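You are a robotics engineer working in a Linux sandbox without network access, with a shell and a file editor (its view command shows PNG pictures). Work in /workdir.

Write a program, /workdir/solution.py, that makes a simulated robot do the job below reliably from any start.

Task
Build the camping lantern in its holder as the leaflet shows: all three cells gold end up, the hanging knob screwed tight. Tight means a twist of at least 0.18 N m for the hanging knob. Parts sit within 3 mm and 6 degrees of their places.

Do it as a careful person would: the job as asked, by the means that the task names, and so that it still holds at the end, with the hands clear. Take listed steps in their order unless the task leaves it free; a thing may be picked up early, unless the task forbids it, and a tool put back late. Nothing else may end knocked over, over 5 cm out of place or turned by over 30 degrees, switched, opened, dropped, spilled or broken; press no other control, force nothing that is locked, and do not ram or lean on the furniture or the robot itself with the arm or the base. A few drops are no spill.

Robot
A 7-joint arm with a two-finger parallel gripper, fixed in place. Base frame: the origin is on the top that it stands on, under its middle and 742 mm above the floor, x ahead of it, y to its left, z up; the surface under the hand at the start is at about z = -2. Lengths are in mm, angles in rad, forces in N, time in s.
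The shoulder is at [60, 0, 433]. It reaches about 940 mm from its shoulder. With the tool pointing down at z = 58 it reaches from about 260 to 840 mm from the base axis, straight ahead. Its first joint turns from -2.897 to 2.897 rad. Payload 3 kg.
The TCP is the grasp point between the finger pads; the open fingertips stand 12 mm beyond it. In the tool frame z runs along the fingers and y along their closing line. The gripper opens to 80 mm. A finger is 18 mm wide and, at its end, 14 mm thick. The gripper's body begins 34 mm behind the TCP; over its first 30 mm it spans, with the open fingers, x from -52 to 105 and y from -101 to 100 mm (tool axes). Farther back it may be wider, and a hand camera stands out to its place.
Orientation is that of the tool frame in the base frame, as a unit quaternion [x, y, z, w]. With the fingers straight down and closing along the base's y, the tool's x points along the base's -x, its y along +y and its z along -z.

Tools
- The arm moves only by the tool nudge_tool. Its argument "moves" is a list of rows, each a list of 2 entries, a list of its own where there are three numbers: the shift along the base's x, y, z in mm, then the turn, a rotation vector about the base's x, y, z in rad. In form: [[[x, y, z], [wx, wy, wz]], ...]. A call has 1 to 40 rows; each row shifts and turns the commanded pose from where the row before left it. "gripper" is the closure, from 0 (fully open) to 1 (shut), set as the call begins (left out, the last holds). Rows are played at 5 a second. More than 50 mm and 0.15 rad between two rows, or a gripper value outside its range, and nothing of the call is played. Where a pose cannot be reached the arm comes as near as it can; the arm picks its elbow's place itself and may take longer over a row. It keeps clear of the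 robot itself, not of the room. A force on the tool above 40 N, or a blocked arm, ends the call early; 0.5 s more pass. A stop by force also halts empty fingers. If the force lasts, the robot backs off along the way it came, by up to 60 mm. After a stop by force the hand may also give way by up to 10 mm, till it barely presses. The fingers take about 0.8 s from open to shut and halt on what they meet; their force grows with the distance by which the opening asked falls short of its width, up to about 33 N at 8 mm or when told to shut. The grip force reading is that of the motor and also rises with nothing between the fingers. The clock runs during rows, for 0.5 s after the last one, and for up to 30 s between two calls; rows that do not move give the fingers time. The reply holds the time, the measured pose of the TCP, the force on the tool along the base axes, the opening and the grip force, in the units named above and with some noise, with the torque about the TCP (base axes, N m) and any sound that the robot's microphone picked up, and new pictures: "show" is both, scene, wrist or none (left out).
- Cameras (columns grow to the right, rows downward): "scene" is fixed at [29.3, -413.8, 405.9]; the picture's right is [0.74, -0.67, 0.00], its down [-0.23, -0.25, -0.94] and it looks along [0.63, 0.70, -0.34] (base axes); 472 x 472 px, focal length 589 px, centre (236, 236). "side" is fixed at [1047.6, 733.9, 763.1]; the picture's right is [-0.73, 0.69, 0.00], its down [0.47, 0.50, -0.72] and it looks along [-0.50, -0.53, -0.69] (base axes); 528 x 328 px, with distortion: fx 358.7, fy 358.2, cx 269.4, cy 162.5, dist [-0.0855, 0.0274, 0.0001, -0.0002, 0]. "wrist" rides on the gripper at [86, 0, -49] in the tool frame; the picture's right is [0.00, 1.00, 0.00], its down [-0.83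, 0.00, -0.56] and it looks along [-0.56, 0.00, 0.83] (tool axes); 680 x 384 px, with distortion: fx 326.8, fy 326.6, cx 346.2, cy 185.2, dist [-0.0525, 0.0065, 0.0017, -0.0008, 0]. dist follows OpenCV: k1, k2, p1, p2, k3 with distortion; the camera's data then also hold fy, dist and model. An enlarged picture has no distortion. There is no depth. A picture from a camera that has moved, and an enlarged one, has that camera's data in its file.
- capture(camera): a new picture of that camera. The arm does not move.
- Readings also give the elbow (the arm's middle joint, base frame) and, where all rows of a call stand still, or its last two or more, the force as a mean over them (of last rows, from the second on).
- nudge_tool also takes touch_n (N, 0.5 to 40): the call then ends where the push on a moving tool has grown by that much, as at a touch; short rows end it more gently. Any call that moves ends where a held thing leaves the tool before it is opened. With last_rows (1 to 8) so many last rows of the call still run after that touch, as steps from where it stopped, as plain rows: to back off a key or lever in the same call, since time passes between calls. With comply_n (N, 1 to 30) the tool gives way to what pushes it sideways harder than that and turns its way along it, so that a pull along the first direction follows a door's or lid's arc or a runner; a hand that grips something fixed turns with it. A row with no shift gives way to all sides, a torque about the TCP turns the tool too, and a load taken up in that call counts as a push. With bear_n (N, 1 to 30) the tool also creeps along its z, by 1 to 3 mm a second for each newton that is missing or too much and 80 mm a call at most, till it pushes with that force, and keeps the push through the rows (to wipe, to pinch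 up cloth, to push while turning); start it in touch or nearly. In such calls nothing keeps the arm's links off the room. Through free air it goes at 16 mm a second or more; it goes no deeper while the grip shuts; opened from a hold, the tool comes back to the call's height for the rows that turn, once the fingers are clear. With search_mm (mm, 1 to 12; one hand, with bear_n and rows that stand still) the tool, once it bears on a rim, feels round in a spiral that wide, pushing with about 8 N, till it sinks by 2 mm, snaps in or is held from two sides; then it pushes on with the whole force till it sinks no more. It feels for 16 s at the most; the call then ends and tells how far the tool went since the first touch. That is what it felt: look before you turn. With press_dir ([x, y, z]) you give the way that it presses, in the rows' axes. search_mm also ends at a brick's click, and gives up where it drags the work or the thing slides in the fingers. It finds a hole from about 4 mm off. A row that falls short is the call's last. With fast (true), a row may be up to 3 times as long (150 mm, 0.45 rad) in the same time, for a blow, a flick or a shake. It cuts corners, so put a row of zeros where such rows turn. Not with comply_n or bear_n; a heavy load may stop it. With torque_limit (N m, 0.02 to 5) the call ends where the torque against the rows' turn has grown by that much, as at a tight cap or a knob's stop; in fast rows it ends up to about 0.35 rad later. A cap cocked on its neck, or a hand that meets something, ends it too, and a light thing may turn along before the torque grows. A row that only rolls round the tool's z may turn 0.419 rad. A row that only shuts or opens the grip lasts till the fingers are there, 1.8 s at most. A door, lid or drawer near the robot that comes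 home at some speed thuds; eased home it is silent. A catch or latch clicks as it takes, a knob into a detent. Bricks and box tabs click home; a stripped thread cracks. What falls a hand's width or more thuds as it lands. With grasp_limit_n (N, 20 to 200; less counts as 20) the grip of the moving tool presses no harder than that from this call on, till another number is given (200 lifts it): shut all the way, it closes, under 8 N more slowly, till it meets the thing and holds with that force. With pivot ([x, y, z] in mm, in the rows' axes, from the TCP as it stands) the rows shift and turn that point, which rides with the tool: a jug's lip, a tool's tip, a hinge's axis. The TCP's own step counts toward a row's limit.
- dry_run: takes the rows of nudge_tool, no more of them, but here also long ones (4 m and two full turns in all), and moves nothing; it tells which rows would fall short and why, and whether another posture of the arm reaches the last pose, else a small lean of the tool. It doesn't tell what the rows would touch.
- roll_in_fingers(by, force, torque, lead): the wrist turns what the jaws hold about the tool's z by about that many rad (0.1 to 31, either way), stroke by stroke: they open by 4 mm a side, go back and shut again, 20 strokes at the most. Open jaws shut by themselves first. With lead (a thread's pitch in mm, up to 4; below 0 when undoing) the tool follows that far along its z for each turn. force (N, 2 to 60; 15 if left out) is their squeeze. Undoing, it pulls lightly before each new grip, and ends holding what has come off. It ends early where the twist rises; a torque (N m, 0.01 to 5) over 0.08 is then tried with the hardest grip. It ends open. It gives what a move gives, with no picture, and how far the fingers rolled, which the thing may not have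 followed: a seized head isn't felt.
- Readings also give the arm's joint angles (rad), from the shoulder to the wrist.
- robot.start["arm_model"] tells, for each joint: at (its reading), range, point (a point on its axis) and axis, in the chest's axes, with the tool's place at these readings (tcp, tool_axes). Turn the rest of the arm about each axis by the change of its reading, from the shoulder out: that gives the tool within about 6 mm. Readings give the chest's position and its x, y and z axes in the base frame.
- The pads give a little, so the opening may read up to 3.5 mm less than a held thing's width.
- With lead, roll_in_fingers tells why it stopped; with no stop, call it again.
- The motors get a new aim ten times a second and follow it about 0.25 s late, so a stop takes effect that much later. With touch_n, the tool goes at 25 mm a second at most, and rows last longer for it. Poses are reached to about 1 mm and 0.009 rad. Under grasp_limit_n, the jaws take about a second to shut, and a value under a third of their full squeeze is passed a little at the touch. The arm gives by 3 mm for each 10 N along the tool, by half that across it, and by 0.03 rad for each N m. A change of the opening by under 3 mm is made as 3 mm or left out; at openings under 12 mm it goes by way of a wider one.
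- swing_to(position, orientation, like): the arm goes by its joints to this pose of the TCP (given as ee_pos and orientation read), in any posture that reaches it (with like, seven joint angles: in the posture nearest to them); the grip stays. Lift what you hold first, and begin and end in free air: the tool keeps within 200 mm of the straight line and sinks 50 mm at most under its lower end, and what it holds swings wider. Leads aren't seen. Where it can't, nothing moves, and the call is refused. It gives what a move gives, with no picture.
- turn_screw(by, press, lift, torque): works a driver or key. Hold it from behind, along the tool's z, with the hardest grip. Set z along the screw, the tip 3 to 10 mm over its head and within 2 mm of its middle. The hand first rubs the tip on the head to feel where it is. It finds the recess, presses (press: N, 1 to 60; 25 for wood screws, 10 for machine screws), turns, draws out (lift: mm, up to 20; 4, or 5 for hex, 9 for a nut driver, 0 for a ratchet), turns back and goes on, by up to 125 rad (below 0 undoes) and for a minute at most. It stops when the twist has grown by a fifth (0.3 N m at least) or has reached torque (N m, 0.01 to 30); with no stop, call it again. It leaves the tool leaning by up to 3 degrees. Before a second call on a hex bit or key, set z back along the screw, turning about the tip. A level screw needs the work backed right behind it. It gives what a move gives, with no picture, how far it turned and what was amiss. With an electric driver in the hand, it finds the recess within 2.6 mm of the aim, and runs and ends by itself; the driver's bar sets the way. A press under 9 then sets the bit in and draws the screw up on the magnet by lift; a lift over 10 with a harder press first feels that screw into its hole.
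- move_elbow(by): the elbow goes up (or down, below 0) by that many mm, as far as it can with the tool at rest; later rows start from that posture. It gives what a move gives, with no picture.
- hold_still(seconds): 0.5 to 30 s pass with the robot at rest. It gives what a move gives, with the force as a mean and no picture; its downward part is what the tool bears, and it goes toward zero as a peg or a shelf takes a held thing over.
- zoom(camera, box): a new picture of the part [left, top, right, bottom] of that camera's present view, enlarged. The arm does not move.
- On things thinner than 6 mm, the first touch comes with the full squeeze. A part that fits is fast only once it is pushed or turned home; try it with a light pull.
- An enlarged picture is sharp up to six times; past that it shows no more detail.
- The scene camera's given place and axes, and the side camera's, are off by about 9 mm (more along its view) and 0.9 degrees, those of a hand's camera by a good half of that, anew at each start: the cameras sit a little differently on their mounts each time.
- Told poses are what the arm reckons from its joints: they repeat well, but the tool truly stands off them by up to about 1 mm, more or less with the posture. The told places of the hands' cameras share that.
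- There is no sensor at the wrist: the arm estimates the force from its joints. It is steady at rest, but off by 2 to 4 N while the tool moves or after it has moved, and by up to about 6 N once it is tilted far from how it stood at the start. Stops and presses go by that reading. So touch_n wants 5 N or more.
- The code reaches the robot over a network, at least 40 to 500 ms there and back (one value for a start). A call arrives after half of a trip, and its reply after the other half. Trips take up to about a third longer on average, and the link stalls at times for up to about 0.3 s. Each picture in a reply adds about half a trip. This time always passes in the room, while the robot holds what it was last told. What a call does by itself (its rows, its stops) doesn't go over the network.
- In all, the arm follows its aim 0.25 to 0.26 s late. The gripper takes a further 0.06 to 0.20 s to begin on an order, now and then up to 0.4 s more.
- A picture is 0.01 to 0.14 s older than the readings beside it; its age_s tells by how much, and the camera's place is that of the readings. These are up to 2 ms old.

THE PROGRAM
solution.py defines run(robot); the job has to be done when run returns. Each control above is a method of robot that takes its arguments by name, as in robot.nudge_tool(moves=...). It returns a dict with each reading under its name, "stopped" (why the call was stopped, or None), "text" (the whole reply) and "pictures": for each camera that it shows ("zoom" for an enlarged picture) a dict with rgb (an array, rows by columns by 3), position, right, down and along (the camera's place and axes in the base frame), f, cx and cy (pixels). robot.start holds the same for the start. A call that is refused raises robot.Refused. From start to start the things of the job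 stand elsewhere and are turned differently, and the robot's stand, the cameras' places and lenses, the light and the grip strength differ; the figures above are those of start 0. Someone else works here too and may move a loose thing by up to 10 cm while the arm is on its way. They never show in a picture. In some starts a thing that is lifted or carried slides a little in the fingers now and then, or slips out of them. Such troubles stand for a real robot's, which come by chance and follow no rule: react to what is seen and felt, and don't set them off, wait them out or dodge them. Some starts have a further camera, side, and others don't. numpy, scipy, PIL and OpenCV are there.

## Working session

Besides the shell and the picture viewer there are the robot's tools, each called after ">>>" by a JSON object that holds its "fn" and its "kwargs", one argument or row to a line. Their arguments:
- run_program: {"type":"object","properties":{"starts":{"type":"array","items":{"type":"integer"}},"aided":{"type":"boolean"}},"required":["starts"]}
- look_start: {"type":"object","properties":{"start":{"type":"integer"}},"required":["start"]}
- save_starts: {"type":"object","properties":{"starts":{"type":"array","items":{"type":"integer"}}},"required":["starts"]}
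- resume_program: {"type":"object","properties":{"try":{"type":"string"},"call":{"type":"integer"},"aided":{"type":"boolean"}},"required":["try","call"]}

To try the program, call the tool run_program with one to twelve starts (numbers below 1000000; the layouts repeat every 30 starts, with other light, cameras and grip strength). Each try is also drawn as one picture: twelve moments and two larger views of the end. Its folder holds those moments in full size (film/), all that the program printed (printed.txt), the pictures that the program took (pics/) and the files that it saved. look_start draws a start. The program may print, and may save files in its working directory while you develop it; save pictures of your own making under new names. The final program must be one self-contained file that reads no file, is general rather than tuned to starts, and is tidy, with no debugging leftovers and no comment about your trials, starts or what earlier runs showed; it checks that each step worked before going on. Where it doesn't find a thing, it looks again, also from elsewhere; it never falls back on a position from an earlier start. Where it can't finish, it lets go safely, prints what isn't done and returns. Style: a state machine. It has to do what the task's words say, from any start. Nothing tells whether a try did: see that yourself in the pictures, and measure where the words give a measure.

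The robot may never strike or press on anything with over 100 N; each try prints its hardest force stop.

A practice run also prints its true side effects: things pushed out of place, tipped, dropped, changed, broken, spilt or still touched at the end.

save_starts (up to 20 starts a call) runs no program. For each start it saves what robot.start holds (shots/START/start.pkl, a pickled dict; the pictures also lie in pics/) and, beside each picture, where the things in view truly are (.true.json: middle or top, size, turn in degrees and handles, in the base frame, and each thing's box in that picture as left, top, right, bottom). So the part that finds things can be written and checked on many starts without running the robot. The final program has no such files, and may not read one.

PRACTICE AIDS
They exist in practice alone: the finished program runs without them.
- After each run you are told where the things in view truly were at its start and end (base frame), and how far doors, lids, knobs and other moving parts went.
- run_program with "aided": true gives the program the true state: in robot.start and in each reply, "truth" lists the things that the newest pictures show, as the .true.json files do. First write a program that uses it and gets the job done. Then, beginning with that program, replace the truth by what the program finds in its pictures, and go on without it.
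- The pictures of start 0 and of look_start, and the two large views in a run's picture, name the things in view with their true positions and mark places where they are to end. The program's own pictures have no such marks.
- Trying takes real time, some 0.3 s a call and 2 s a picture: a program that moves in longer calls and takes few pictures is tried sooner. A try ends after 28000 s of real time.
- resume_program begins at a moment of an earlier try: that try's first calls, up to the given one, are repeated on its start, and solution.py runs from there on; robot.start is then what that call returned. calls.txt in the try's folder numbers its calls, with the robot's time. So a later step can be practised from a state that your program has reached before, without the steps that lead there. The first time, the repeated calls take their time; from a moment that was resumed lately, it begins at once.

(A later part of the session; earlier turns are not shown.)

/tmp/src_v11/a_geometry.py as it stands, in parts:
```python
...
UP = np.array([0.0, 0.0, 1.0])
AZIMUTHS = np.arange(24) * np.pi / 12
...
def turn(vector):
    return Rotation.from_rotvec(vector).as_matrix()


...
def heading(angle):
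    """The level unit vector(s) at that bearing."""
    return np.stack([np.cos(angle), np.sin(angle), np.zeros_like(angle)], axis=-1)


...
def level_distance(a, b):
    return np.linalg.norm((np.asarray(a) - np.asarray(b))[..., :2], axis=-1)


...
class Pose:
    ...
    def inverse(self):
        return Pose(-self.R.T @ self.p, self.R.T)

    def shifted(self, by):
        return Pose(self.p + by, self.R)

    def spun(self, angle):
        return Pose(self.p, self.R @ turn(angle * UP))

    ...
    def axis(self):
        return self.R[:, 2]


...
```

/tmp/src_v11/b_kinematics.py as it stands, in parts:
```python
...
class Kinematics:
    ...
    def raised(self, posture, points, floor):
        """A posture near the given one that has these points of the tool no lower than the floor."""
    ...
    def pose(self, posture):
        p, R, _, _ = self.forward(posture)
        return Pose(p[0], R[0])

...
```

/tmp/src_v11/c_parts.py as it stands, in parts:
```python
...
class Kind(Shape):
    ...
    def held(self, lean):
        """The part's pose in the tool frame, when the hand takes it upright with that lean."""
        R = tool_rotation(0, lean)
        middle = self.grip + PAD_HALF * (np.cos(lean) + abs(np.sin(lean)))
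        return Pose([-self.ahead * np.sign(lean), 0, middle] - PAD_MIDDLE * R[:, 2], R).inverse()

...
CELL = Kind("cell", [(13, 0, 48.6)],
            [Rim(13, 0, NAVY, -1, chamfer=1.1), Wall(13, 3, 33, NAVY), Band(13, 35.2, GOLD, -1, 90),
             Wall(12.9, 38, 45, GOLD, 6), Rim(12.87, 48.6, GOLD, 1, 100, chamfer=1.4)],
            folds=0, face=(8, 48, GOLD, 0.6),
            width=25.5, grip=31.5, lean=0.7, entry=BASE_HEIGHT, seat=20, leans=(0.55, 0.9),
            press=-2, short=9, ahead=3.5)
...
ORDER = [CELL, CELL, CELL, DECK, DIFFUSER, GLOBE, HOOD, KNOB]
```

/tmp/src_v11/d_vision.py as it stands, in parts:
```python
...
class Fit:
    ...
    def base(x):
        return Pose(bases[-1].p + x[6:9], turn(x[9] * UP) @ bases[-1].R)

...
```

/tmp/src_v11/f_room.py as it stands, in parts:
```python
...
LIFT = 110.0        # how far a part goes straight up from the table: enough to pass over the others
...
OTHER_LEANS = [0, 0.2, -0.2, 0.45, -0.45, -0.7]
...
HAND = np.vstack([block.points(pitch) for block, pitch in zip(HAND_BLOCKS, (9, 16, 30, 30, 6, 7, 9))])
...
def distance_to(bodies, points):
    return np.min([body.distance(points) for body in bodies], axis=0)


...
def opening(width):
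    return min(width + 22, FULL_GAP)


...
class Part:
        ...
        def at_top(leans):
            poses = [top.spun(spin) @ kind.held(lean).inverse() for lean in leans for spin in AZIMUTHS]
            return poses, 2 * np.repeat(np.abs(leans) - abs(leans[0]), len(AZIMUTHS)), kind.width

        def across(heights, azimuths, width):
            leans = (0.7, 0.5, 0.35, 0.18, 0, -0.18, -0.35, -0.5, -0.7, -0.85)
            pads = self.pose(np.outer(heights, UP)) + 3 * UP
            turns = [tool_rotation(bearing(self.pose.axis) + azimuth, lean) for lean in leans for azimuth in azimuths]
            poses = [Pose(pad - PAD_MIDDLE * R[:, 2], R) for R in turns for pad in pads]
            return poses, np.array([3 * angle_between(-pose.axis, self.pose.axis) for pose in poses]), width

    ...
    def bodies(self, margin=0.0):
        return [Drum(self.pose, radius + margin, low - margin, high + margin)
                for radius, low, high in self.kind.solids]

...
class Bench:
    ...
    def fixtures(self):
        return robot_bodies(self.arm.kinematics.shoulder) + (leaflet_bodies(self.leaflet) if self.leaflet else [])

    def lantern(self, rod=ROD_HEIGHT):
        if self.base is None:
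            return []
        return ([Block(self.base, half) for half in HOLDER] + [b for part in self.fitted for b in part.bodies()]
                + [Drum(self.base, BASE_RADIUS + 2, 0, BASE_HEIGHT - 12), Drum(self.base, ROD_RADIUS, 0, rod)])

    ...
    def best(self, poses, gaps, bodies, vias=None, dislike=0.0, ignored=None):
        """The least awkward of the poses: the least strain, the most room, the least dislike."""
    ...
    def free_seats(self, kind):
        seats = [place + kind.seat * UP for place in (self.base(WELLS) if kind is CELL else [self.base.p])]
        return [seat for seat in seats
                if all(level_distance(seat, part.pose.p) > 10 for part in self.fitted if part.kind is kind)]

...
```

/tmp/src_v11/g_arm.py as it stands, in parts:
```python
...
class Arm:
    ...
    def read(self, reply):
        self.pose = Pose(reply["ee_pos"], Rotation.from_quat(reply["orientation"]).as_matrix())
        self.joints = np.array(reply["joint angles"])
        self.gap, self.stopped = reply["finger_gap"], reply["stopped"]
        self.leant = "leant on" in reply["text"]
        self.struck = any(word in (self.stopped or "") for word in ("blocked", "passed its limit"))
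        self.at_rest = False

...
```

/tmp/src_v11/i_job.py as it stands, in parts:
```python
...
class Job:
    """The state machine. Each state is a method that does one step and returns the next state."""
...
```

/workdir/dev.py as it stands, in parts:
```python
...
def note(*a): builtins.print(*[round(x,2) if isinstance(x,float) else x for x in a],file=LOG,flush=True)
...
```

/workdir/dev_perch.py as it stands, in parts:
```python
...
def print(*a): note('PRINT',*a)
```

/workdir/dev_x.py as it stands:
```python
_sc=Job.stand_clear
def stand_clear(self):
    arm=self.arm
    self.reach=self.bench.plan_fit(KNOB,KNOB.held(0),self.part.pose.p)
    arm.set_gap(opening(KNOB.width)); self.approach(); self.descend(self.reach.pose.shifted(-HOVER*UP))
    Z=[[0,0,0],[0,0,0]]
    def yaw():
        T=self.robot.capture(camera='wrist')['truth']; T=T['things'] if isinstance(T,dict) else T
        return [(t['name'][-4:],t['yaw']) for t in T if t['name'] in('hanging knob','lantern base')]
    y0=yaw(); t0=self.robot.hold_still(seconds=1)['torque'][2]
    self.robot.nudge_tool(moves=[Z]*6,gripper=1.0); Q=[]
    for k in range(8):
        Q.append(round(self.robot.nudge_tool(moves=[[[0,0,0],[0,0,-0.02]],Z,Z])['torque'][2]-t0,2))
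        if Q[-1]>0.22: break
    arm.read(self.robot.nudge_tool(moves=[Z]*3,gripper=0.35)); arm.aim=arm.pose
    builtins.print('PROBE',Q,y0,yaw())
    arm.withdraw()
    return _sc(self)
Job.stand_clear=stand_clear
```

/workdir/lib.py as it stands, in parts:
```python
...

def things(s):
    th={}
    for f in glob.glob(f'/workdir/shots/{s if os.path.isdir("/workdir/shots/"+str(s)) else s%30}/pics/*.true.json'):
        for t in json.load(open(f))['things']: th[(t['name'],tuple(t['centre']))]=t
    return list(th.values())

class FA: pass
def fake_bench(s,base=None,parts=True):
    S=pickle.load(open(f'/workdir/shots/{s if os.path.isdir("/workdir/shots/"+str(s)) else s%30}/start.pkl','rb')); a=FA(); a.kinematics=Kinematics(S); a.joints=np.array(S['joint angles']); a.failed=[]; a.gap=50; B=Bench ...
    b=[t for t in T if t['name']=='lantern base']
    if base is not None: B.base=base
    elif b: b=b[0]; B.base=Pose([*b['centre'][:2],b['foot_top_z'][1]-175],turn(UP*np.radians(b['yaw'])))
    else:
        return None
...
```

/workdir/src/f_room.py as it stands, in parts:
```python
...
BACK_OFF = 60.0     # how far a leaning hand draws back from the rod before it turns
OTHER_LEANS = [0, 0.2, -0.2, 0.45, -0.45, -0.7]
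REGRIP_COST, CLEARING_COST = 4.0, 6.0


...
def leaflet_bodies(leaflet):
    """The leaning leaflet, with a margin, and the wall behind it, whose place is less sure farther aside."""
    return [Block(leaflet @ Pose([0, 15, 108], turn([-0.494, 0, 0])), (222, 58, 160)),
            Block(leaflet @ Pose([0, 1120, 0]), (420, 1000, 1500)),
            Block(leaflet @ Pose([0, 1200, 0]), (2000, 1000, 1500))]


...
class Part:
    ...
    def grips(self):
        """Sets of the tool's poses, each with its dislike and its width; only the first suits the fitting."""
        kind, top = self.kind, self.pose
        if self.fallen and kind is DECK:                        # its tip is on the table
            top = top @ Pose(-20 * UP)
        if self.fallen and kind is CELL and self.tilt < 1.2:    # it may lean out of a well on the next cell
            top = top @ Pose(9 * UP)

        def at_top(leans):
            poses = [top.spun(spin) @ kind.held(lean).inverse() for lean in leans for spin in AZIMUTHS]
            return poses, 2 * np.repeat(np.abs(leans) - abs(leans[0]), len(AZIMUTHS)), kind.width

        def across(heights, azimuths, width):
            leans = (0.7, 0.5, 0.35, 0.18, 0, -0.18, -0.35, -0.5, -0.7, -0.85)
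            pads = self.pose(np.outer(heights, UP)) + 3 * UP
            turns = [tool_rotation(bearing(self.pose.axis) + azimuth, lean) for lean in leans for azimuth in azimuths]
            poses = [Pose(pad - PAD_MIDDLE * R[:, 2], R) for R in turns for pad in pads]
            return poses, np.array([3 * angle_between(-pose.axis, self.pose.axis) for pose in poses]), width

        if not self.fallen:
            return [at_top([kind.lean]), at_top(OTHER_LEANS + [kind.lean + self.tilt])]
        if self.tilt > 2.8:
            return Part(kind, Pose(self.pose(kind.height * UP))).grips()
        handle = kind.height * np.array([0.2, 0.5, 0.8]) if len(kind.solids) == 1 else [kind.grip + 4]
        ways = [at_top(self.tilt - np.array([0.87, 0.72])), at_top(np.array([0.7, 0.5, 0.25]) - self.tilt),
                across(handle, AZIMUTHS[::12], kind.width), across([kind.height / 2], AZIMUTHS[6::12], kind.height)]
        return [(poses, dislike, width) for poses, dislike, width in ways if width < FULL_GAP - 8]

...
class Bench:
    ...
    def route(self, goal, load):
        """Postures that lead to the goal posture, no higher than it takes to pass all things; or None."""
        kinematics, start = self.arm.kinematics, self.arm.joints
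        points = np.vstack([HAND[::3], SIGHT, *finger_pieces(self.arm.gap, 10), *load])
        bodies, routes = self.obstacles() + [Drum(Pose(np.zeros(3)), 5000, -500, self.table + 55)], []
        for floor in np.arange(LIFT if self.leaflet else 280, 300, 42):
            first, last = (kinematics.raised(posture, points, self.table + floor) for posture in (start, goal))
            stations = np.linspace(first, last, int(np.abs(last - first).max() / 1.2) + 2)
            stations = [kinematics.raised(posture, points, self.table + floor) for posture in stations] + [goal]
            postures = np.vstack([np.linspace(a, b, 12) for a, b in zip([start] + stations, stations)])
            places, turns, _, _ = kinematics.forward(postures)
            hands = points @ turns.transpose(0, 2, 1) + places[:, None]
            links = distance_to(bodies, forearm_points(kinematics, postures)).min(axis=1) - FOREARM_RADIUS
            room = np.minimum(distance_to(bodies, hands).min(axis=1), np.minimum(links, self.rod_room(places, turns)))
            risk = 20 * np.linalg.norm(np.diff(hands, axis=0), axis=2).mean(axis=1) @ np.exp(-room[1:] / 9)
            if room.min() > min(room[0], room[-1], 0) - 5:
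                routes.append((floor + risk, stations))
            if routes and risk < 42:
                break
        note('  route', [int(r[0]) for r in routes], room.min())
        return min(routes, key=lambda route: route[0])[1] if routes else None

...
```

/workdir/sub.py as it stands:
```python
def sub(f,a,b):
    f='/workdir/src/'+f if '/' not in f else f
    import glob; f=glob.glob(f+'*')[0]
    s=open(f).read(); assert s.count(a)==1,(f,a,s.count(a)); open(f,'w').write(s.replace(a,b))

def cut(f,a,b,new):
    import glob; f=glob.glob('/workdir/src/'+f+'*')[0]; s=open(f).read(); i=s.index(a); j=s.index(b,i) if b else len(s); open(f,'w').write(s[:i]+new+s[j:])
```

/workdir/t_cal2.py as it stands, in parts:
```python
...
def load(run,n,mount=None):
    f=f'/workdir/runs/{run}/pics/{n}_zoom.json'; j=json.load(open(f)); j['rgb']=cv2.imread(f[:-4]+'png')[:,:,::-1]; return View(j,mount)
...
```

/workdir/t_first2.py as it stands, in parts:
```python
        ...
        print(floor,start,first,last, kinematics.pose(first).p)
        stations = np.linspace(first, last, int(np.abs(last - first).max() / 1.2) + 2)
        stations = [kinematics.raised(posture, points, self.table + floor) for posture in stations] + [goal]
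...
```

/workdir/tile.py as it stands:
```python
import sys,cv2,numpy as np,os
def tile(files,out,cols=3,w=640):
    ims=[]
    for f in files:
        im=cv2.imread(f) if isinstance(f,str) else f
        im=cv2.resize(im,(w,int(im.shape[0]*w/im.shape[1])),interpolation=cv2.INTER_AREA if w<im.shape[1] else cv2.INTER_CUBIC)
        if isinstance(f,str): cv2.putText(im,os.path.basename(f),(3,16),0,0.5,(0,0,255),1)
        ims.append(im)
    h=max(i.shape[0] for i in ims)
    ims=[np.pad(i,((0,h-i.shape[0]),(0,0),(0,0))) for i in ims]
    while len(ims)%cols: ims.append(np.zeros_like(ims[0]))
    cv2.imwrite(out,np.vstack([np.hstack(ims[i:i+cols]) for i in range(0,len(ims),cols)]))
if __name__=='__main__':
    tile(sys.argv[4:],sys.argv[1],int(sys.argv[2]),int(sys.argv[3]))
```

```bash
cd /workdir; cat > t_far3.py <<'EOF'
exec(open('lib.py').read())
B=fake_bench(1066,parts=False); B.leaflet=None; print(B.base.p)
sh=B.arm.kinematics.shoulder
LIFTS=float(sys.argv[1])
for kind in dict.fromkeys(ORDER):
  for r in (830,850,870,895,915,935):
    part=Part(kind,Pose([*(sh+r*heading(-1.2))[:2],B.table])); B.loose=[part]; out=[]
    for lean in (0.45,0.6,0.75,0.9,1.05,1.2,-0.45,-0.7,-0.85,-1.0,-1.15,-1.3):
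        poses=[part.pose.spun(s)@kind.held(lean).inverse() for s in AZIMUTHS]
        poses=[p for p in poses if p.axis@heading(-1.2)>0.8*abs(np.sin(lean))]
        room=distance_to(part.bodies(),np.array([p(HAND) for p in poses])).min(axis=1)
        R=B.best(poses,[opening(kind.width),kind.width],B.lantern()+B.fixtures(),[p.shifted(LIFTS*UP) for p in poses],np.where(room>3,0,np.inf),part)
        if R.cost<np.inf: out.append(f'{lean}:{R.cost:.0f}')
    print(kind.name,r,*out,flush=True)
    if not out: break
EOF
python3 t_far3.py 110; python3 - <<'EOF'
exec(open('/workdir/lib.py').read())
S=pickle.load(open('/workdir/shots/1066/start.pkl','rb')); print(np.array(S['arm_model']['range'])); print(np.array(S['arm_model']['point']))
EOF
```

```text
[ 124. -495.   -7.]
cell 830 0.45:0 0.6:0 0.75:0 -0.45:0 -0.7:0 -0.85:1 -1.0:1 -1.15:1 -1.3:1
cell 850 0.45:2 0.6:1 0.75:1 -0.45:2 -0.7:1 -0.85:1 -1.0:2 -1.15:2 -1.3:2
cell 870
lamp deck 830 0.45:0 0.6:0 0.75:0 0.9:1 1.05:1 1.2:1 -0.45:0 -0.7:0 -0.85:0 -1.0:1 -1.15:1 -1.3:1
lamp deck 850 0.45:0 0.6:0 0.75:0 0.9:1 1.05:1 1.2:1 -0.45:0 -0.7:0 -0.85:0 -1.0:1 -1.15:1 -1.3:1
lamp deck 870 0.6:1 0.75:1 0.9:1 1.05:2 1.2:2 -0.7:1 -0.85:1 -1.0:2 -1.15:2 -1.3:2
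lamp deck 895
diffuser tube 830 0.45:0 0.6:0 0.75:0 0.9:1 1.05:1 -0.45:0 -0.7:0 -0.85:0 -1.0:1 -1.15:1 -1.3:1
diffuser tube 850 0.45:1 0.6:0 0.75:0 0.9:1 1.05:1 -0.45:1 -0.7:0 -0.85:1 -1.0:1 -1.15:1 -1.3:2
diffuser tube 870 0.75:2 -0.7:2 -0.85:2
diffuser tube 895
globe 830 0.45:0 0.6:0 0.75:0 0.9:1 1.05:1 -0.45:0 -0.7:0 -0.85:0 -1.0:1 -1.15:1 -1.3:1
globe 850 0.45:1 0.6:0 0.75:0 0.9:1 1.05:1 -0.45:1 -0.7:0 -0.85:1 -1.0:1 -1.15:1 -1.3:2
globe 870 0.75:2 -0.7:2 -0.85:2
globe 895
hood 830 0.45:1 0.6:0 -0.45:1 -0.7:1 -0.85:1 -1.0:1
hood 850
hanging knob 830 0.45:1 -0.45:1 -0.7:1 -0.85:1
hanging knob 850
[[-2.86  2.86]
 [-1.73  1.73]
 [-2.86  2.86]
 [ 0.1   3.04]
 [-2.86  2.86]
 [-0.58  3.12]
 [-3.65  2.08]]
[[  60.     0.     0. ]
 [  60.     0.     0. ]
 [  56.7   13.5  315.7]
 [  75.   -66.8  319.4]
 [ 146.6 -380.8   94.6]
 [ 146.6 -380.8   94.6]
 [ 166.2 -466.6  -12.4]]
```

```bash
cd /workdir; cat src/e_detect.py | sed -n '/LEAFLET/,$p' | head -70; ls runs/056_start160/pics | tail -12; python3 - <<'EOF'
exec(open('/workdir/lib.py').read())
for t in things(160):
    if 'leaf' in t['name'] or 'base' in t['name']: print(t)
EOF
```

```text
LEAFLET_CORNERS = np.array([[-210, 45, 265], [-210, -96, 3], [210, -96, 3], [210, 45, 265.0]])


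def spot_leaflet(views, base):
    """The pose of the leaflet, from its foot and side edges, or None. It faces the holder."""
    steps = np.linspace(0.03, 0.97, 24)[:, None]
    corners = zip(LEAFLET_CORNERS, LEAFLET_CORNERS[1:])
    edge = np.vstack([a + steps * (b - a) for a, b in corners])
    inward = np.repeat([[1, 0, 0], unit(LEAFLET_CORNERS[0] - LEAFLET_CORNERS[1]), [-1, 0, 0]], 24, axis=0)
    levels = [cv2.GaussianBlur(view.rgb @ IVORY, (0, 0), 1.0) for view in views]

    def support(tries, width):
        R = turn(tries[:, 2:] * UP).transpose(0, 2, 1)
        total = np.zeros((len(tries), len(edge)))
        for view, level in zip(views, levels):
            pixels = [view.project((edge + side * width * inward + tries[:, None] * [1, 1, 0]) @ R + base)
                      for side in (1, -1)]
            inner, outer = (cv2.remap(level, np.clip(p, -1, 1e4).astype(np.float32), None, cv2.INTER_LINEAR)
                            for p in pixels)
            total += (np.clip(inner - outer, 0, 1) - 0.45) * view.shows(pixels[0]) * view.shows(pixels[1])
        return np.clip(total, -0.45, 0.55).mean(axis=1)

    pitch = np.array([30, 20, 0.1])
    ranges = np.arange(-8, 9), np.arange(9, 27), np.arange(63)
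    tries = np.stack(np.meshgrid(*ranges), axis=-1).reshape(-1, 3) * pitch
    nearby = np.stack(np.meshgrid(*[np.arange(-2, 3)] * 3), axis=-1).reshape(-1, 3)
    for width in (22, 10, 5, 4):
        score = support(tries, width)
        best = tries[np.argsort(-score)[:12]]
        pitch = pitch / 2.5
        tries = (best[:, None] + nearby * pitch).reshape(-1, 3)
    if score.max() < 0.15:
        return None
    return Pose(base, turn(best[0, 2] * UP)) @ Pose(best[0] * [1, 1, 0])


402_zoom.json
402_zoom.png
408_zoom.json
408_zoom.png
412_zoom.json
412_zoom.png
415_zoom.json
415_zoom.png
416_zoom.json
416_zoom.png
422_zoom.json
422_zoom.png
{'name': 'lantern base', 'centre': [466.0, 276.0, 92.0], 'size': [86.0, 86.0, 163.0], 'yaw': 41.0, 'tilt': 0, 'foot_top_z': [10.0, 173.0], 'box': [240, 196, 291, 280]}
{'name': 'lantern leaflet', 'centre': [319.0, 566.0, 131.0], 'size': [420.0, 193.0, 265.0], 'yaw': 33.0, 'tilt': 0, 'foot_top_z': [-2.0, 264.0], 'box': [280, 120, 472, 280]}
```

```bash
cd /workdir; python3 tile.py /tmp/t.png 2 700 runs/056_start160/pics/{412,415,416,422}_zoom.png
```

```text
(no output)
```

View /tmp/t.png

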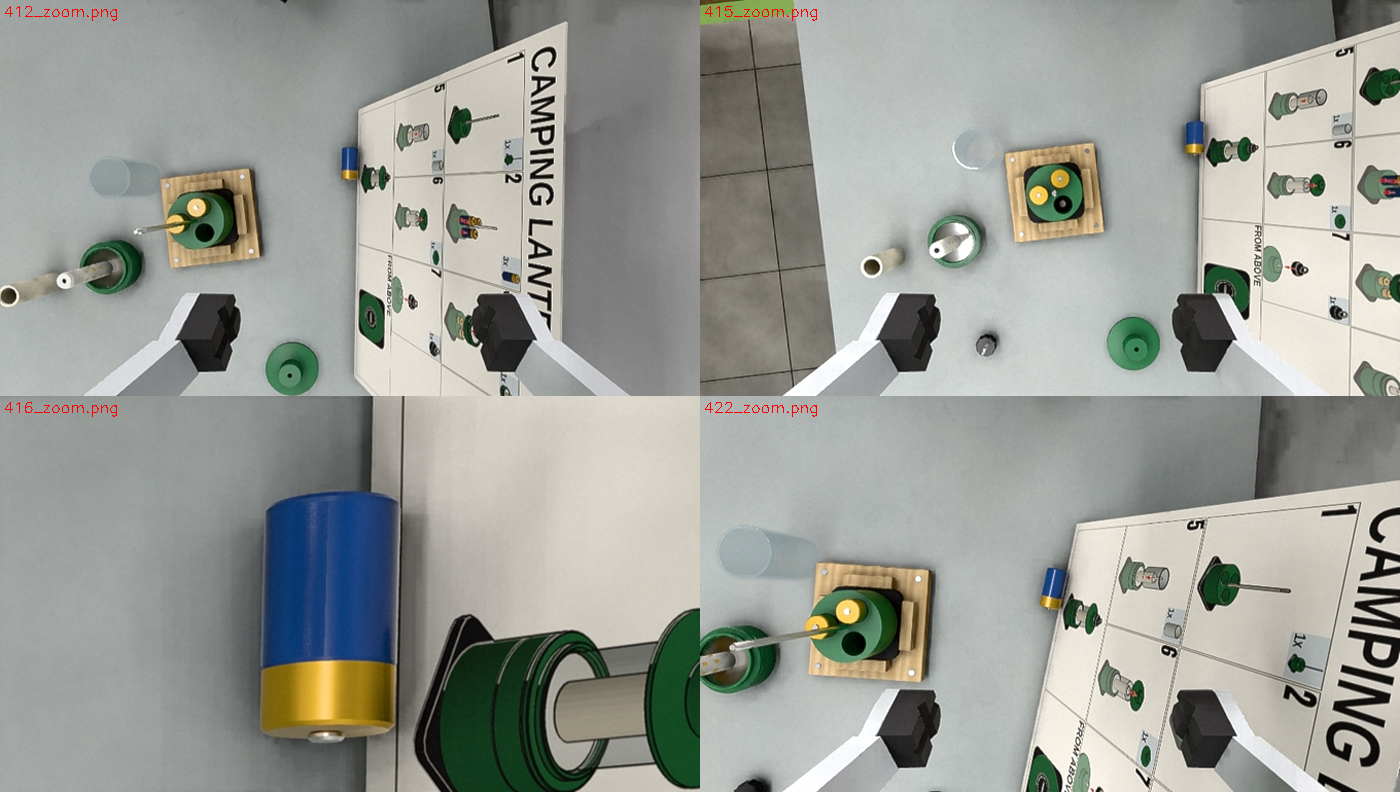

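```bash
cd /workdir; cat t_leaf.py | head -30; grep -h "LEAFLET" runs/05[0-5]_*/log.txt | head -3; python3 - <<'EOF'
from sub import *
sub('f_','''        def at_top(leans):
            poses = [top.spun(spin) @ kind.held(lean).inverse() for lean in leans for spin in AZIMUTHS]
''','''        def at_top(leans, ahead=kind.ahead):
            holds = [replace(kind, ahead=ahead).held(lean) for lean in leans]
            poses = [top.spun(spin) @ held.inverse() for held in holds for spin in AZIMUTHS]
''')
sub('f_','''        def across(heights, azimuths, width):
''','''        def across(places, azimuths, width):
''')
sub('f_','''self.pose(np.outer(heights, UP)) + 3 * UP''','''self.pose(places) + 3 * UP''')
sub('f_','''            return [at_top([kind.lean]), at_top(OTHER_LEANS + [kind.lean + self.tilt])]
''','''            return [at_top([kind.lean]), at_top(OTHER_LEANS + [kind.lean + self.tilt]), at_top(FAR_LEANS, ahead=6)]
''')
sub('f_','''                across(handle, AZIMUTHS[::12], kind.width), across([kind.height / 2], AZIMUTHS[6::12], kind.height)]
''','''                across(np.outer(handle, UP), AZIMUTHS[::12], kind.width)]
        ways += [across([[0, aside, kind.height / 2] for aside in asides], AZIMUTHS[6::12], kind.height)
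                 for asides in ([0], [-8, 8])]                  # by its ends; off its axis, if it lies along something
''')
sub('f_','''OTHER_LEANS = [0, 0.2, -0.2, 0.45, -0.45, -0.7]
''','''OTHER_LEANS = [0, 0.2, -0.2, 0.45, -0.45, -0.7]
FAR_LEANS = [0.6, 0.75, -0.75]      # those with which the arm reaches farthest
''')
cut('f_','        for floor in np.arange(LIFT','            stations = np.linspace','''        for head_start, floor in product((0, 0.2), np.arange(LIFT if self.leaflet else 280, 300, 42)):
            if head_start and routes:       # the hand sets out as it rises only if it cannot rise on the spot
                break
            first, last = (kinematics.raised(posture, points, self.table + floor)
                           for posture in (start + head_start * (goal - start), goal))
''')
s=open('lib.py').read()
s=s.replace("def things(s):","def things0(s):").replace("class FA: pass","""def things(s):
    T=things0(s)
    g=lambda T,n:[t for t in T if t['name']==n]
    if not g(T,'lantern base'):
        for o in [int(d) for d in os.listdir('/workdir/shots') if int(d)%30==s%30]:
            U=things0(o)
            if g(U,'lantern base'):
                z=lambda t:complex(*t['centre'][:2]); a,b=g(T,'lantern globe')[0],g(U,'lantern globe')[0]; a2,b2=g(T,'lantern leaflet')[0],g(U,'lantern leaflet')[0]
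                w=(z(a)-z(a2))/(z(b)-z(b2)); t=dict(g(U,'lantern base')[0]); p=z(a)+w*(z(t)-z(b)); dz=a['centre'][2]-b['centre'][2]
                t.update(centre=[p.real,p.imag,t['centre'][2]+dz],yaw=t['yaw']+np.degrees(np.angle(w)),foot_top_z=[v+dz for v in t['foot_top_z']])
                return T+[t]
    return T
class FA: pass""")
open('lib.py','w').write(s)
EOF
python3 t_all.py "[159,161,1043,1066,1050,1006,1007,1015,1017,1022,1028,1032,1034,1040,1044,1057,1060,1067,1072,1074,1081,1083,1084,1085,1087,1088,1095]"
```

```text
from lib import *
from multiprocessing import Pool
def one(a):
    s,x,d,az=a
    B=fake_bench(s,parts=False); B.arm.kinematics.confine(B.outward(B.base.p))
    L=B.leaflet
    if L.inverse()(B.base.p)[1]>0: B.leaflet=L=L.spun(np.pi)
    y=-96-d-13*abs(np.cos(az))-24*abs(np.sin(az))
    P=Part(CELL,CELL.lying(L([x,y,0]),bearing(L.R[:,0])+az,np.pi/2))
    B.loose.append(P); g=B.plan_grip(P,True); return a,g.cost,level_distance(P.middle,[0,0,0])
if __name__=='__main__':
    r=np.random.default_rng(0); S=[s for s in range(30) if fake_bench(s) and fake_bench(s).leaflet]
    AZ=np.arange(0,1.6,.26); DD=(0,10,25,45)
    A=[(r.choice(S),r.uniform(-170,170),d,az*r.choice([1,-1])+np.pi*r.integers(2)) for d in DD for az in AZ for _ in range(6)]
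    O=Pool(os.cpu_count()).map(one,A); print(np.array([o[1]<np.inf for o in O]).reshape(len(DD),len(AZ),-1).mean(axis=2))
LEAFLET [612.   277.61  -1.15]
LEAFLET [668.38 420.72   0.64]
LEAFLET [ -80.41 -441.17   -6.87]
161  hood@848=9.7
1066  deck@893=INFTraceback (most recent call last):
  File "/workdir/t_all.py", line 12, in <module>
    arm=FakeArm(r); T=fake_bench(s)
                      ~~~~~~~~~~^^^
  File "<string>", line 35, in fake_bench
  File "<string>", line 28, in things
IndexError: list index out of range
```

```bash
cd /workdir; sed -i "s/a2,b2=g(T,'lantern leaflet')\[0\],g(U,'lantern leaflet')\[0\]/a2,b2=g(T,'lamp deck')[0],g(U,'lamp deck')[0]/" lib.py
python3 t_all.py "[1006,1007,1015,1017,1022,1028,1032,1034,1040,1044,1057,1060,1067,1072,1074,1081,1083,1084,1085,1087,1088,1095]"; time python3 t_leaf.py
python3 - <<'EOF'
exec(open('/workdir/lib.py').read())
E=[]
for f in sorted(glob.glob('runs/0[3-5]*/log.txt')):
    s=int(re.search(r'start(\d+)',f)[1]); m=re.search(r'LEAFLET \[(.*)\]',open(f).read())
    if s<30 and m:
        L=[t for t in things(s) if 'leaf' in t['name']]
        if L:
            L=Pose(L[0]['centre'],turn(UP*np.radians(L[0]['yaw']))); E.append(L.inverse()(np.array(m[1].split(),float))[:2])
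E=np.array(E); print(len(E),E.mean(0),E.std(0),E.min(0),E.max(0))
EOF
```

```text
[[0.5  0.   0.   0.   0.67 1.   1.  ]
 [1.   1.   0.   0.33 1.   1.   1.  ]
 [1.   1.   0.83 0.67 1.   1.   1.  ]
 [1.   1.   1.   1.   1.   1.   1.  ]]
23 [0.4  0.34] [1.76 1.43] [-2.43 -2.77] [3.54 3.15]
real	0m26.365s
user	0m49.952s
sys	0m0.764s
```

```bash
cd /workdir; python3 - <<'EOF'
from sub import *
sub('f_','turn([-0.494, 0, 0])), (222, 58, 160))','turn([-0.467, 0, 0])), (222, 55.5, 160))')
sub('f_','"""The leaning leaflet, with a margin, and the wall behind it, whose place is less sure farther aside."""','"""The leaning leaflet and the wall behind it, with margins that grow upward and aside."""')
EOF
python3 t_leaf.py; cat dev.py | head -60; cat dev_drop.py dev_drop2.py; grep -n "" runs/056_start160/calls.txt | awk -F: 'NR>1' | grep -n -i "left the tool" | cut -c1-200; wc -l runs/056_start160/calls.txt runs/056_start161/calls.txt
```

```text
[[1.   0.83 0.   0.17 0.67 1.   1.  ]
 [1.   1.   1.   0.33 1.   1.   1.  ]
 [1.   1.   0.83 0.67 1.   1.   1.  ]
 [1.   1.   1.   1.   1.   1.   1.  ]]


# ================= dev
import pickle,time,builtins,traceback
np.set_printoptions(suppress=True,precision=2,linewidth=200,legacy='1.25')
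CAP=800; LOG=None; SHOWN=[]; STATE={'n':0,'truth':{}}
def note(*a): builtins.print(*[round(x,2) if isinstance(x,float) else x for x in a],file=LOG,flush=True)
def pack(v): return dict(rgb=v.rgb.astype(np.uint8),f=v.f,cx=v.centre[0]+.5,cy=v.centre[1]+.5,position=v.pose.p,right=v.pose.R[:,0],down=v.pose.R[:,1],along=v.pose.R[:,2],clear=v.clear)
def show(v,shape,pose,fit,prior):
    im=v.rgb[:,:,::-1].astype(np.uint8).copy()
    P=shape.outline((pose.inverse()@v.pose).p)[0]; uv=v.project(pose(P))
    for u in uv[v.shows(uv)]: cv2.circle(im,tuple(np.round(u*16).astype(int).tolist()),14,(0,0,255),-1,cv2.LINE_AA,4)
    cv2.imwrite('m%03d.jpg'%STATE['n'],im)
    T=STATE['job'].arm.pose
    SHOWN.append(dict(n=STATE['n'],view=pack(v),name=shape.name,pose=(pose.p,pose.R),prior=(prior.p,prior.R),tool=(T.p,T.R),truth=STATE.get('last')))
    F=turn(UP*azimuth_and_lean(T.R)[0])
    note('  see',STATE['n'],shape.name,pose.p,'d(fwd,left,up)',(pose.p-prior.p)@F,'tilt',np.degrees(pose.axis@F)[:2],'m%.2f s%.2f'%(fit.match,fit.seen))
class Spy:
    def __init__(s,r): s._r=r; s.start=r.start; s.Refused=r.Refused
    def __getattr__(s,name):
        def call(**k):
            STATE['n']+=1
            if STATE['n']>CAP: raise RuntimeError('dev cap')
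            try: r=getattr(s._r,name)(**k)
            except s.Refused as e: note('   #%d'%STATE['n'],name,'REFUSED',e,STATE['job'].arm.joints,np.array(k.get('like',[]))); raise
            if r.get('truth'):
                T=r['truth']; T=T['things'] if isinstance(T,dict) else T; STATE['last']=T
            if 'ee_pos' in r:
                o={a:b for a,b in k.items() if a not in('moves','position','orientation','like')}
                std=('time','ee_pos','orientation','ft_force','torque','finger_gap','grasp_force','joint angles','elbow','chest','truth','pictures','joints allow','mean force')
                extra=[l for l in r['text'].split('\n') if l and not l.startswith(std)]
                note('   #%d'%STATE['n'],name[:5],len(k.get('moves',[])),o or '','t%.0f'%r['time'],np.array(r['ee_pos']),'F',np.array(r['ft_force']),'g',r['finger_gap'],np.array(r['joint angles']) if name=='roll_in_fingers' else '','dq%.2f'%np.abs(np.array(r['joint angles'])-k['like']).max() if 'like' in k else '',' | '.join(extra).replace('the force on the tool changed by as much as was asked','touch').split('; the commanded')[0][:500])
            return r
        return call
def run(robot):
    global LOG
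    LOG=open('log.txt','w'); job=STATE['job']=Job(Spy(robot))
    try: job.run()
    except Exception: note(traceback.format_exc()); builtins.print(traceback.format_exc()[-600:])
    pickle.dump(dict(shown=SHOWN,base=job.bench.base and (job.bench.base.p,job.bench.base.R),mount=(job.arm.mount.p,job.arm.mount.R)),open('data.pkl','wb'))


# ---- dev: let go of each part once, in the air
_carry=Job.carry; _init=Job.__init__; DROPPED=set()
def tell(job):
    for t in STATE.get('last') or []: note('   TRUE',{k:v for k,v in t.items() if k in('name','centre','size','yaw')})
def init(job,robot):
    _init(job,robot); seed=int(abs(robot.start['ee_pos'][0])*10+abs(robot.start['ee_pos'][1])*10); job.rng=np.random.default_rng(seed+SALT); job.mode=MODES[seed%len(MODES)]
    builtins.print('mode',job.mode)
    if job.mode!='cells': ORDER[:]=ORDER[3:]+ORDER[:3]
def carry(job):
    k=len(job.bench.fitted) if job.mode!='only' else job.part.kind
    if k in DROPPED: return _carry(job)
    DROPPED.add(k); arm=job.arm; a=arm.aim; r=job.rng
    b=a.shifted(25*UP)@Pose(np.zeros(3),turn([0,r.uniform(.1,.75),0]))
    arm.follow(line(a,b,20)); b=arm.aim
    d=heading(r.uniform(0,6.3))*r.uniform(0,10)
    arm.follow([b.shifted(d*k) for k in(1,2,3)],gripper=max(0,1-(job.width+20)/80)); arm.follow(line(arm.aim,a,20)); arm.set_gap(job.width-SQUEEZE)
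    note('DROPPED',job.part.kind.name)
    if job.mode=='only':
        job.held=None; arm.set_gap(80); p=np.array([*a.p[:2],job.bench.table])
        if job.scout.look_at(p,490): SHOWN.append(dict(name='drop',n=STATE['n'],kind=job.part.kind.name,views=[pack(arm.picture()),pack(arm.picture(p+130*heading(AZIMUTHS)))],truth=STATE.get('last')))
        ORDER.append(ORDER.pop(0))
        return None if ORDER[0] is CELL else job.choose
    raise Trouble('dev drop')
Job.carry=carry; Job.__init__=init


# ---- dev: recovery tests. 'over': let each part go over the lantern; 'topple': tip deck, hood, knob over again and again
_insert=Job.insert; _carry=Job.carry; _init=Job.__init__; _attempt=Job.attempt; DROPPED=set(); COUNT={}
def init(job,robot):
    _init(job,robot); seed=int(abs(robot.start['ee_pos'][0])*10+abs(robot.start['ee_pos'][1])*10); job.rng=np.random.default_rng(seed+SALT); job.mode=MODES[seed%len(MODES)]
    builtins.print('mode',job.mode)
    if job.mode=='topple': ORDER[:]=[DECK,KNOB,CELL,CELL,CELL,DIFFUSER,GLOBE,HOOD]
def keep(job,what,views): SHOWN.append(dict(name=what,n=STATE['n'],kind=job.part.kind.name,seat=job.seat,views=[pack(v) for v in views],truth=STATE.get('last')))
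def tell(job,p):
    T=[t for t in STATE.get('last') or [] if job.part.kind.name in t['name']]
    note('DROPPED',job.part.kind.name,STATE['n'],[np.round(t['centre']-p-job.part.kind.height/2*UP).tolist() for t in T])
def insert(job):
    k=len(job.bench.fitted); arm=job.arm; r=job.rng; kind=job.part.kind
    if job.mode!='over' or k in DROPPED or (kind is CELL and k!=2): return _insert(job)
    DROPPED.add(k); a=arm.aim; b=job.over(job.seat,kind.entry-kind.seat+14)
    arm.move(Pose(a.p+(b.p-a.p)*r.choice([0,r.uniform(),1]),a.R),10)
    arm.set_gap(job.width+12); arm.withdraw(); arm.set_gap(job.width-SQUEEZE)
    job.recover()
    job.scout.look_at(job.seat+kind.height*UP,260,slants=(.6,.5,.4)); keep(job,'over',[arm.picture(),arm.picture(np.vstack(Part(BASE,job.bench.base).hulls(35)))]); tell(job,job.seat)
    return job.verify
def following(job):
    ORDER.append(ORDER.pop(0)); job.troubles=job.steps=0
def carry(job):
    kind=job.part.kind; arm=job.arm; r=job.rng
    if job.mode!='topple': return _carry(job)
    if angle_between(job.held.axis,-UP)>.25: return job.set_down
    COUNT[kind]=COUNT.get(kind,0)+1; job.troubles=job.steps=0
    if COUNT[kind]>2: following(job); return job.set_down
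    B=job.bench; a=B.plan_rest(kind,job.held).via; a=a.shifted(r.uniform(0,.5)*(B.base.p-a.p)*[1,1,0]); lean=r.uniform(-.7,.7)*(1 if kind is KNOB else .5)
    job.reach=B.best([Pose(a.p+20*UP,tool_rotation(az,lean)) for az in AZIMUTHS],80,B.obstacles()); job.approach()
    arm.set_gap(job.width+20); job.held=None; arm.set_gap(80)
    p=np.array([*a.p[:2],job.bench.table])
    if job.scout.look_at(p,490): keep(job,'drop',[arm.picture(p+130*heading(AZIMUTHS)),arm.picture()][::-1]); tell(job,p)
    return job.survey
def attempt(job,state):
    nxt=_attempt(job,state)
    if job.mode=='topple':
        if job.troubles>5 and ORDER[0] is not CELL: following(job)
        if ORDER[0] is CELL and nxt not in (job.recover,job.set_down): return None
    return nxt
Job.insert=insert; Job.carry=carry; Job.__init__=init; Job.attempt=attempt
def print(*a): note('PRINT',*a)
  373 runs/056_start160/calls.txt
  298 runs/056_start161/calls.txt
  671 total
```

```bash
cd /workdir; tail -3 runs/056_start160/calls.txt | cut -c1-200; tail -3 runs/056_start161/calls.txt | cut -c1-200; cat build.sh final.sh; cp dev_x.py /tmp/dev_x_probe.py
```

```text
371 594.0 s hold_still
372 595.2 s hold_still
373 595.3 s zoom
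296 468.2 s swing_to
297 469.3 s hold_still
298 469.4 s zoom
#!/bin/bash
cd /workdir; cat src/*.py "$@" > solution.py; python3 -m py_compile solution.py
#!/bin/bash
cd /workdir; cat src/*.py | grep -vE '^\s*(note\(|show\(|if close: show\()' > solution.py; python3 -c "import solution" && wc -l solution.py
```

```bash
cd /workdir; cat > mkresume.py <<'EOF'
import pickle,sys,json
# usage: start nfitted [well indexes by nearest truth not needed: cells are checked by picture]
import numpy as np
M={}
for a in sys.argv[1:]:
    s,n=map(int,a.split(':')); S=pickle.load(open(f'shots/{s}/start.pkl','rb'))
    M[tuple(np.round(S['pictures']['scene']['position']).tolist())]=(json.loads(json.dumps(S['arm_model'],default=lambda x:x.tolist())),n)
open('dev_x.py','w').write(f'''
MODELS={M!r}
_run=run; _fl=Job.find_leaflet
def find_leaflet(job):
    nxt=_fl(job); B=job.bench; n=STATE['nfit']
    for seat in B.free_seats(CELL):
        if n>=3 or any('cell' in t['name'] and level_distance(t['centre'],seat)<8 for t in STATE['last']): B.fitted.append(Part(CELL,Pose(seat)))
    for kind in ORDER[3:n]: B.fitted.append(Part(kind,Pose(B.free_seats(kind)[0])))
    note('FITTED',len(B.fitted)); job.part=B.fitted[-1] if B.fitted else None
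    return nxt
Job.find_leaflet=find_leaflet
def run(robot):
    P={{c:robot.capture(camera=c)['pictures'][c] for c in('scene','wrist')}}
    k=min(MODELS,key=lambda k:np.linalg.norm(np.array(k)-P['scene']['position']))
    robot.start.update(robot.hold_still(seconds=.5)); robot.start.update(pictures=P,arm_model=MODELS[k][0]); STATE['nfit']=MODELS[k][1]
    _run(robot)
''')
EOF
python3 mkresume.py 160:2 161:6; ./build.sh dev.py dev_x.py
```

```text
(no output)
```

>>> {"fn": "resume_program", "kwargs": {
  "try": "056_start160",
  "call": 372,
  "aided": true
}}

```text
start 160: the program ran to its end; ended at 1236 s after 316 calls; force stops 0; side effects: none; picture: runs/063_start160/film.png
truly, at the start (base frame, mm): large cell middle [560.0, 193.0, 23.0], turned -12.0 degrees; large cell middle [155.0, 192.0, 23.0], turned 41.0 degrees; large cell middle [491.0, 394.0, 23.0], turned -29.0 degrees; lamp deck middle [269.0, 191.0, 43.0], turned 153.0 degrees; diffuser tube middle [691.0, 126.0, 32.0], turned -89.0 degrees; lantern globe middle [477.0, 151.0, 33.0], turned 132.0 degrees; lantern hood middle [593.0, 514.0, 8.0], turned -44.0 degrees; hanging knob middle [721.0, 322.0, 15.0], turned -177.0 degrees; lantern base middle [466.0, 276.0, 92.0], turned 41.0 degrees; lantern leaflet middle [319.0, 566.0, 131.0], turned 33.0 degrees
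truly, at the end (base frame, mm): large cell middle [473.0, 296.0, 43.0], turned -32.0 degrees; large cell middle [480.0, 259.0, 43.0], turned -8.0 degrees; large cell middle [445.0, 271.0, 43.0], turned -30.0 degrees; lamp deck middle [466.0, 276.0, 97.0], turned -8.0 degrees; diffuser tube middle [466.0, 276.0, 108.0], turned -75.0 degrees; lantern globe middle [466.0, 276.0, 109.0], turned 147.0 degrees; lantern hood middle [467.0, 275.0, 154.0], turned -58.0 degrees; hanging knob middle [466.0, 276.0, 181.0], turned 151.0 degrees; lantern base middle [466.0, 276.0, 92.0], turned 42.0 degrees; lantern leaflet middle [319.0, 566.0, 131.0], turned 33.0 degrees
The lantern is built.
```

>>> {"fn": "resume_program", "kwargs": {
  "try": "056_start161",
  "call": 297,
  "aided": true
}}

```text
start 161: the program ran to its end; ended at 563 s after 68 calls; force stops 3, the hardest at 407 N; side effects: none; picture: runs/064_start161/film.png
truly, at the start (base frame, mm): large cell middle [428.0, 533.0, 17.0], turned 143.0 degrees; large cell middle [278.0, 269.0, 17.0], turned 55.0 degrees; large cell middle [143.0, 350.0, 17.0], turned 156.0 degrees; lamp deck middle [39.0, 318.0, 38.0], turned -45.0 degrees; diffuser tube middle [211.0, 368.0, 26.0], turned 139.0 degrees; lantern globe middle [559.0, 399.0, 27.0], turned 2.0 degrees; lantern hood middle [534.0, 704.0, 2.0], turned -156.0 degrees; hanging knob middle [274.0, 564.0, 9.0], turned -151.0 degrees; lantern base middle [337.0, 440.0, 86.0], turned 46.0 degrees; lantern leaflet middle [69.0, 623.0, 125.0], turned 36.0 degrees
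truly, at the end (base frame, mm): large cell middle [317.0, 434.0, 37.0], turned -11.0 degrees; large cell middle [343.0, 460.0, 37.0], turned 109.0 degrees; large cell middle [352.0, 425.0, 37.0], turned 8.0 degrees; lamp deck middle [337.0, 440.0, 92.0], turned -90.0 degrees; diffuser tube middle [337.0, 440.0, 102.0], turned 124.0 degrees; lantern globe middle [336.0, 441.0, 103.0], turned 18.0 degrees; lantern hood middle [534.0, 704.0, 2.0], turned -156.0 degrees; hanging knob middle [274.0, 564.0, 9.0], turned -151.0 degrees
find_holder: a swing ended early (the force on the tool passed its limit at 166 N (the readings are from after the stop); the commanded pose is now the measured one)
find_holder: a swing ended early (the force on the tool passed its limit at 166 N (the readings are from after the stop); the commanded pose is now the measured one)
find_holder: a swing ended early (the force on the tool passed its limit at 407 N (the readings are from after the stop); the commanded pose is now the measured one)
Not done: cell, cell, cell, lamp deck, diffuser tube, globe, hood, hanging knob
```

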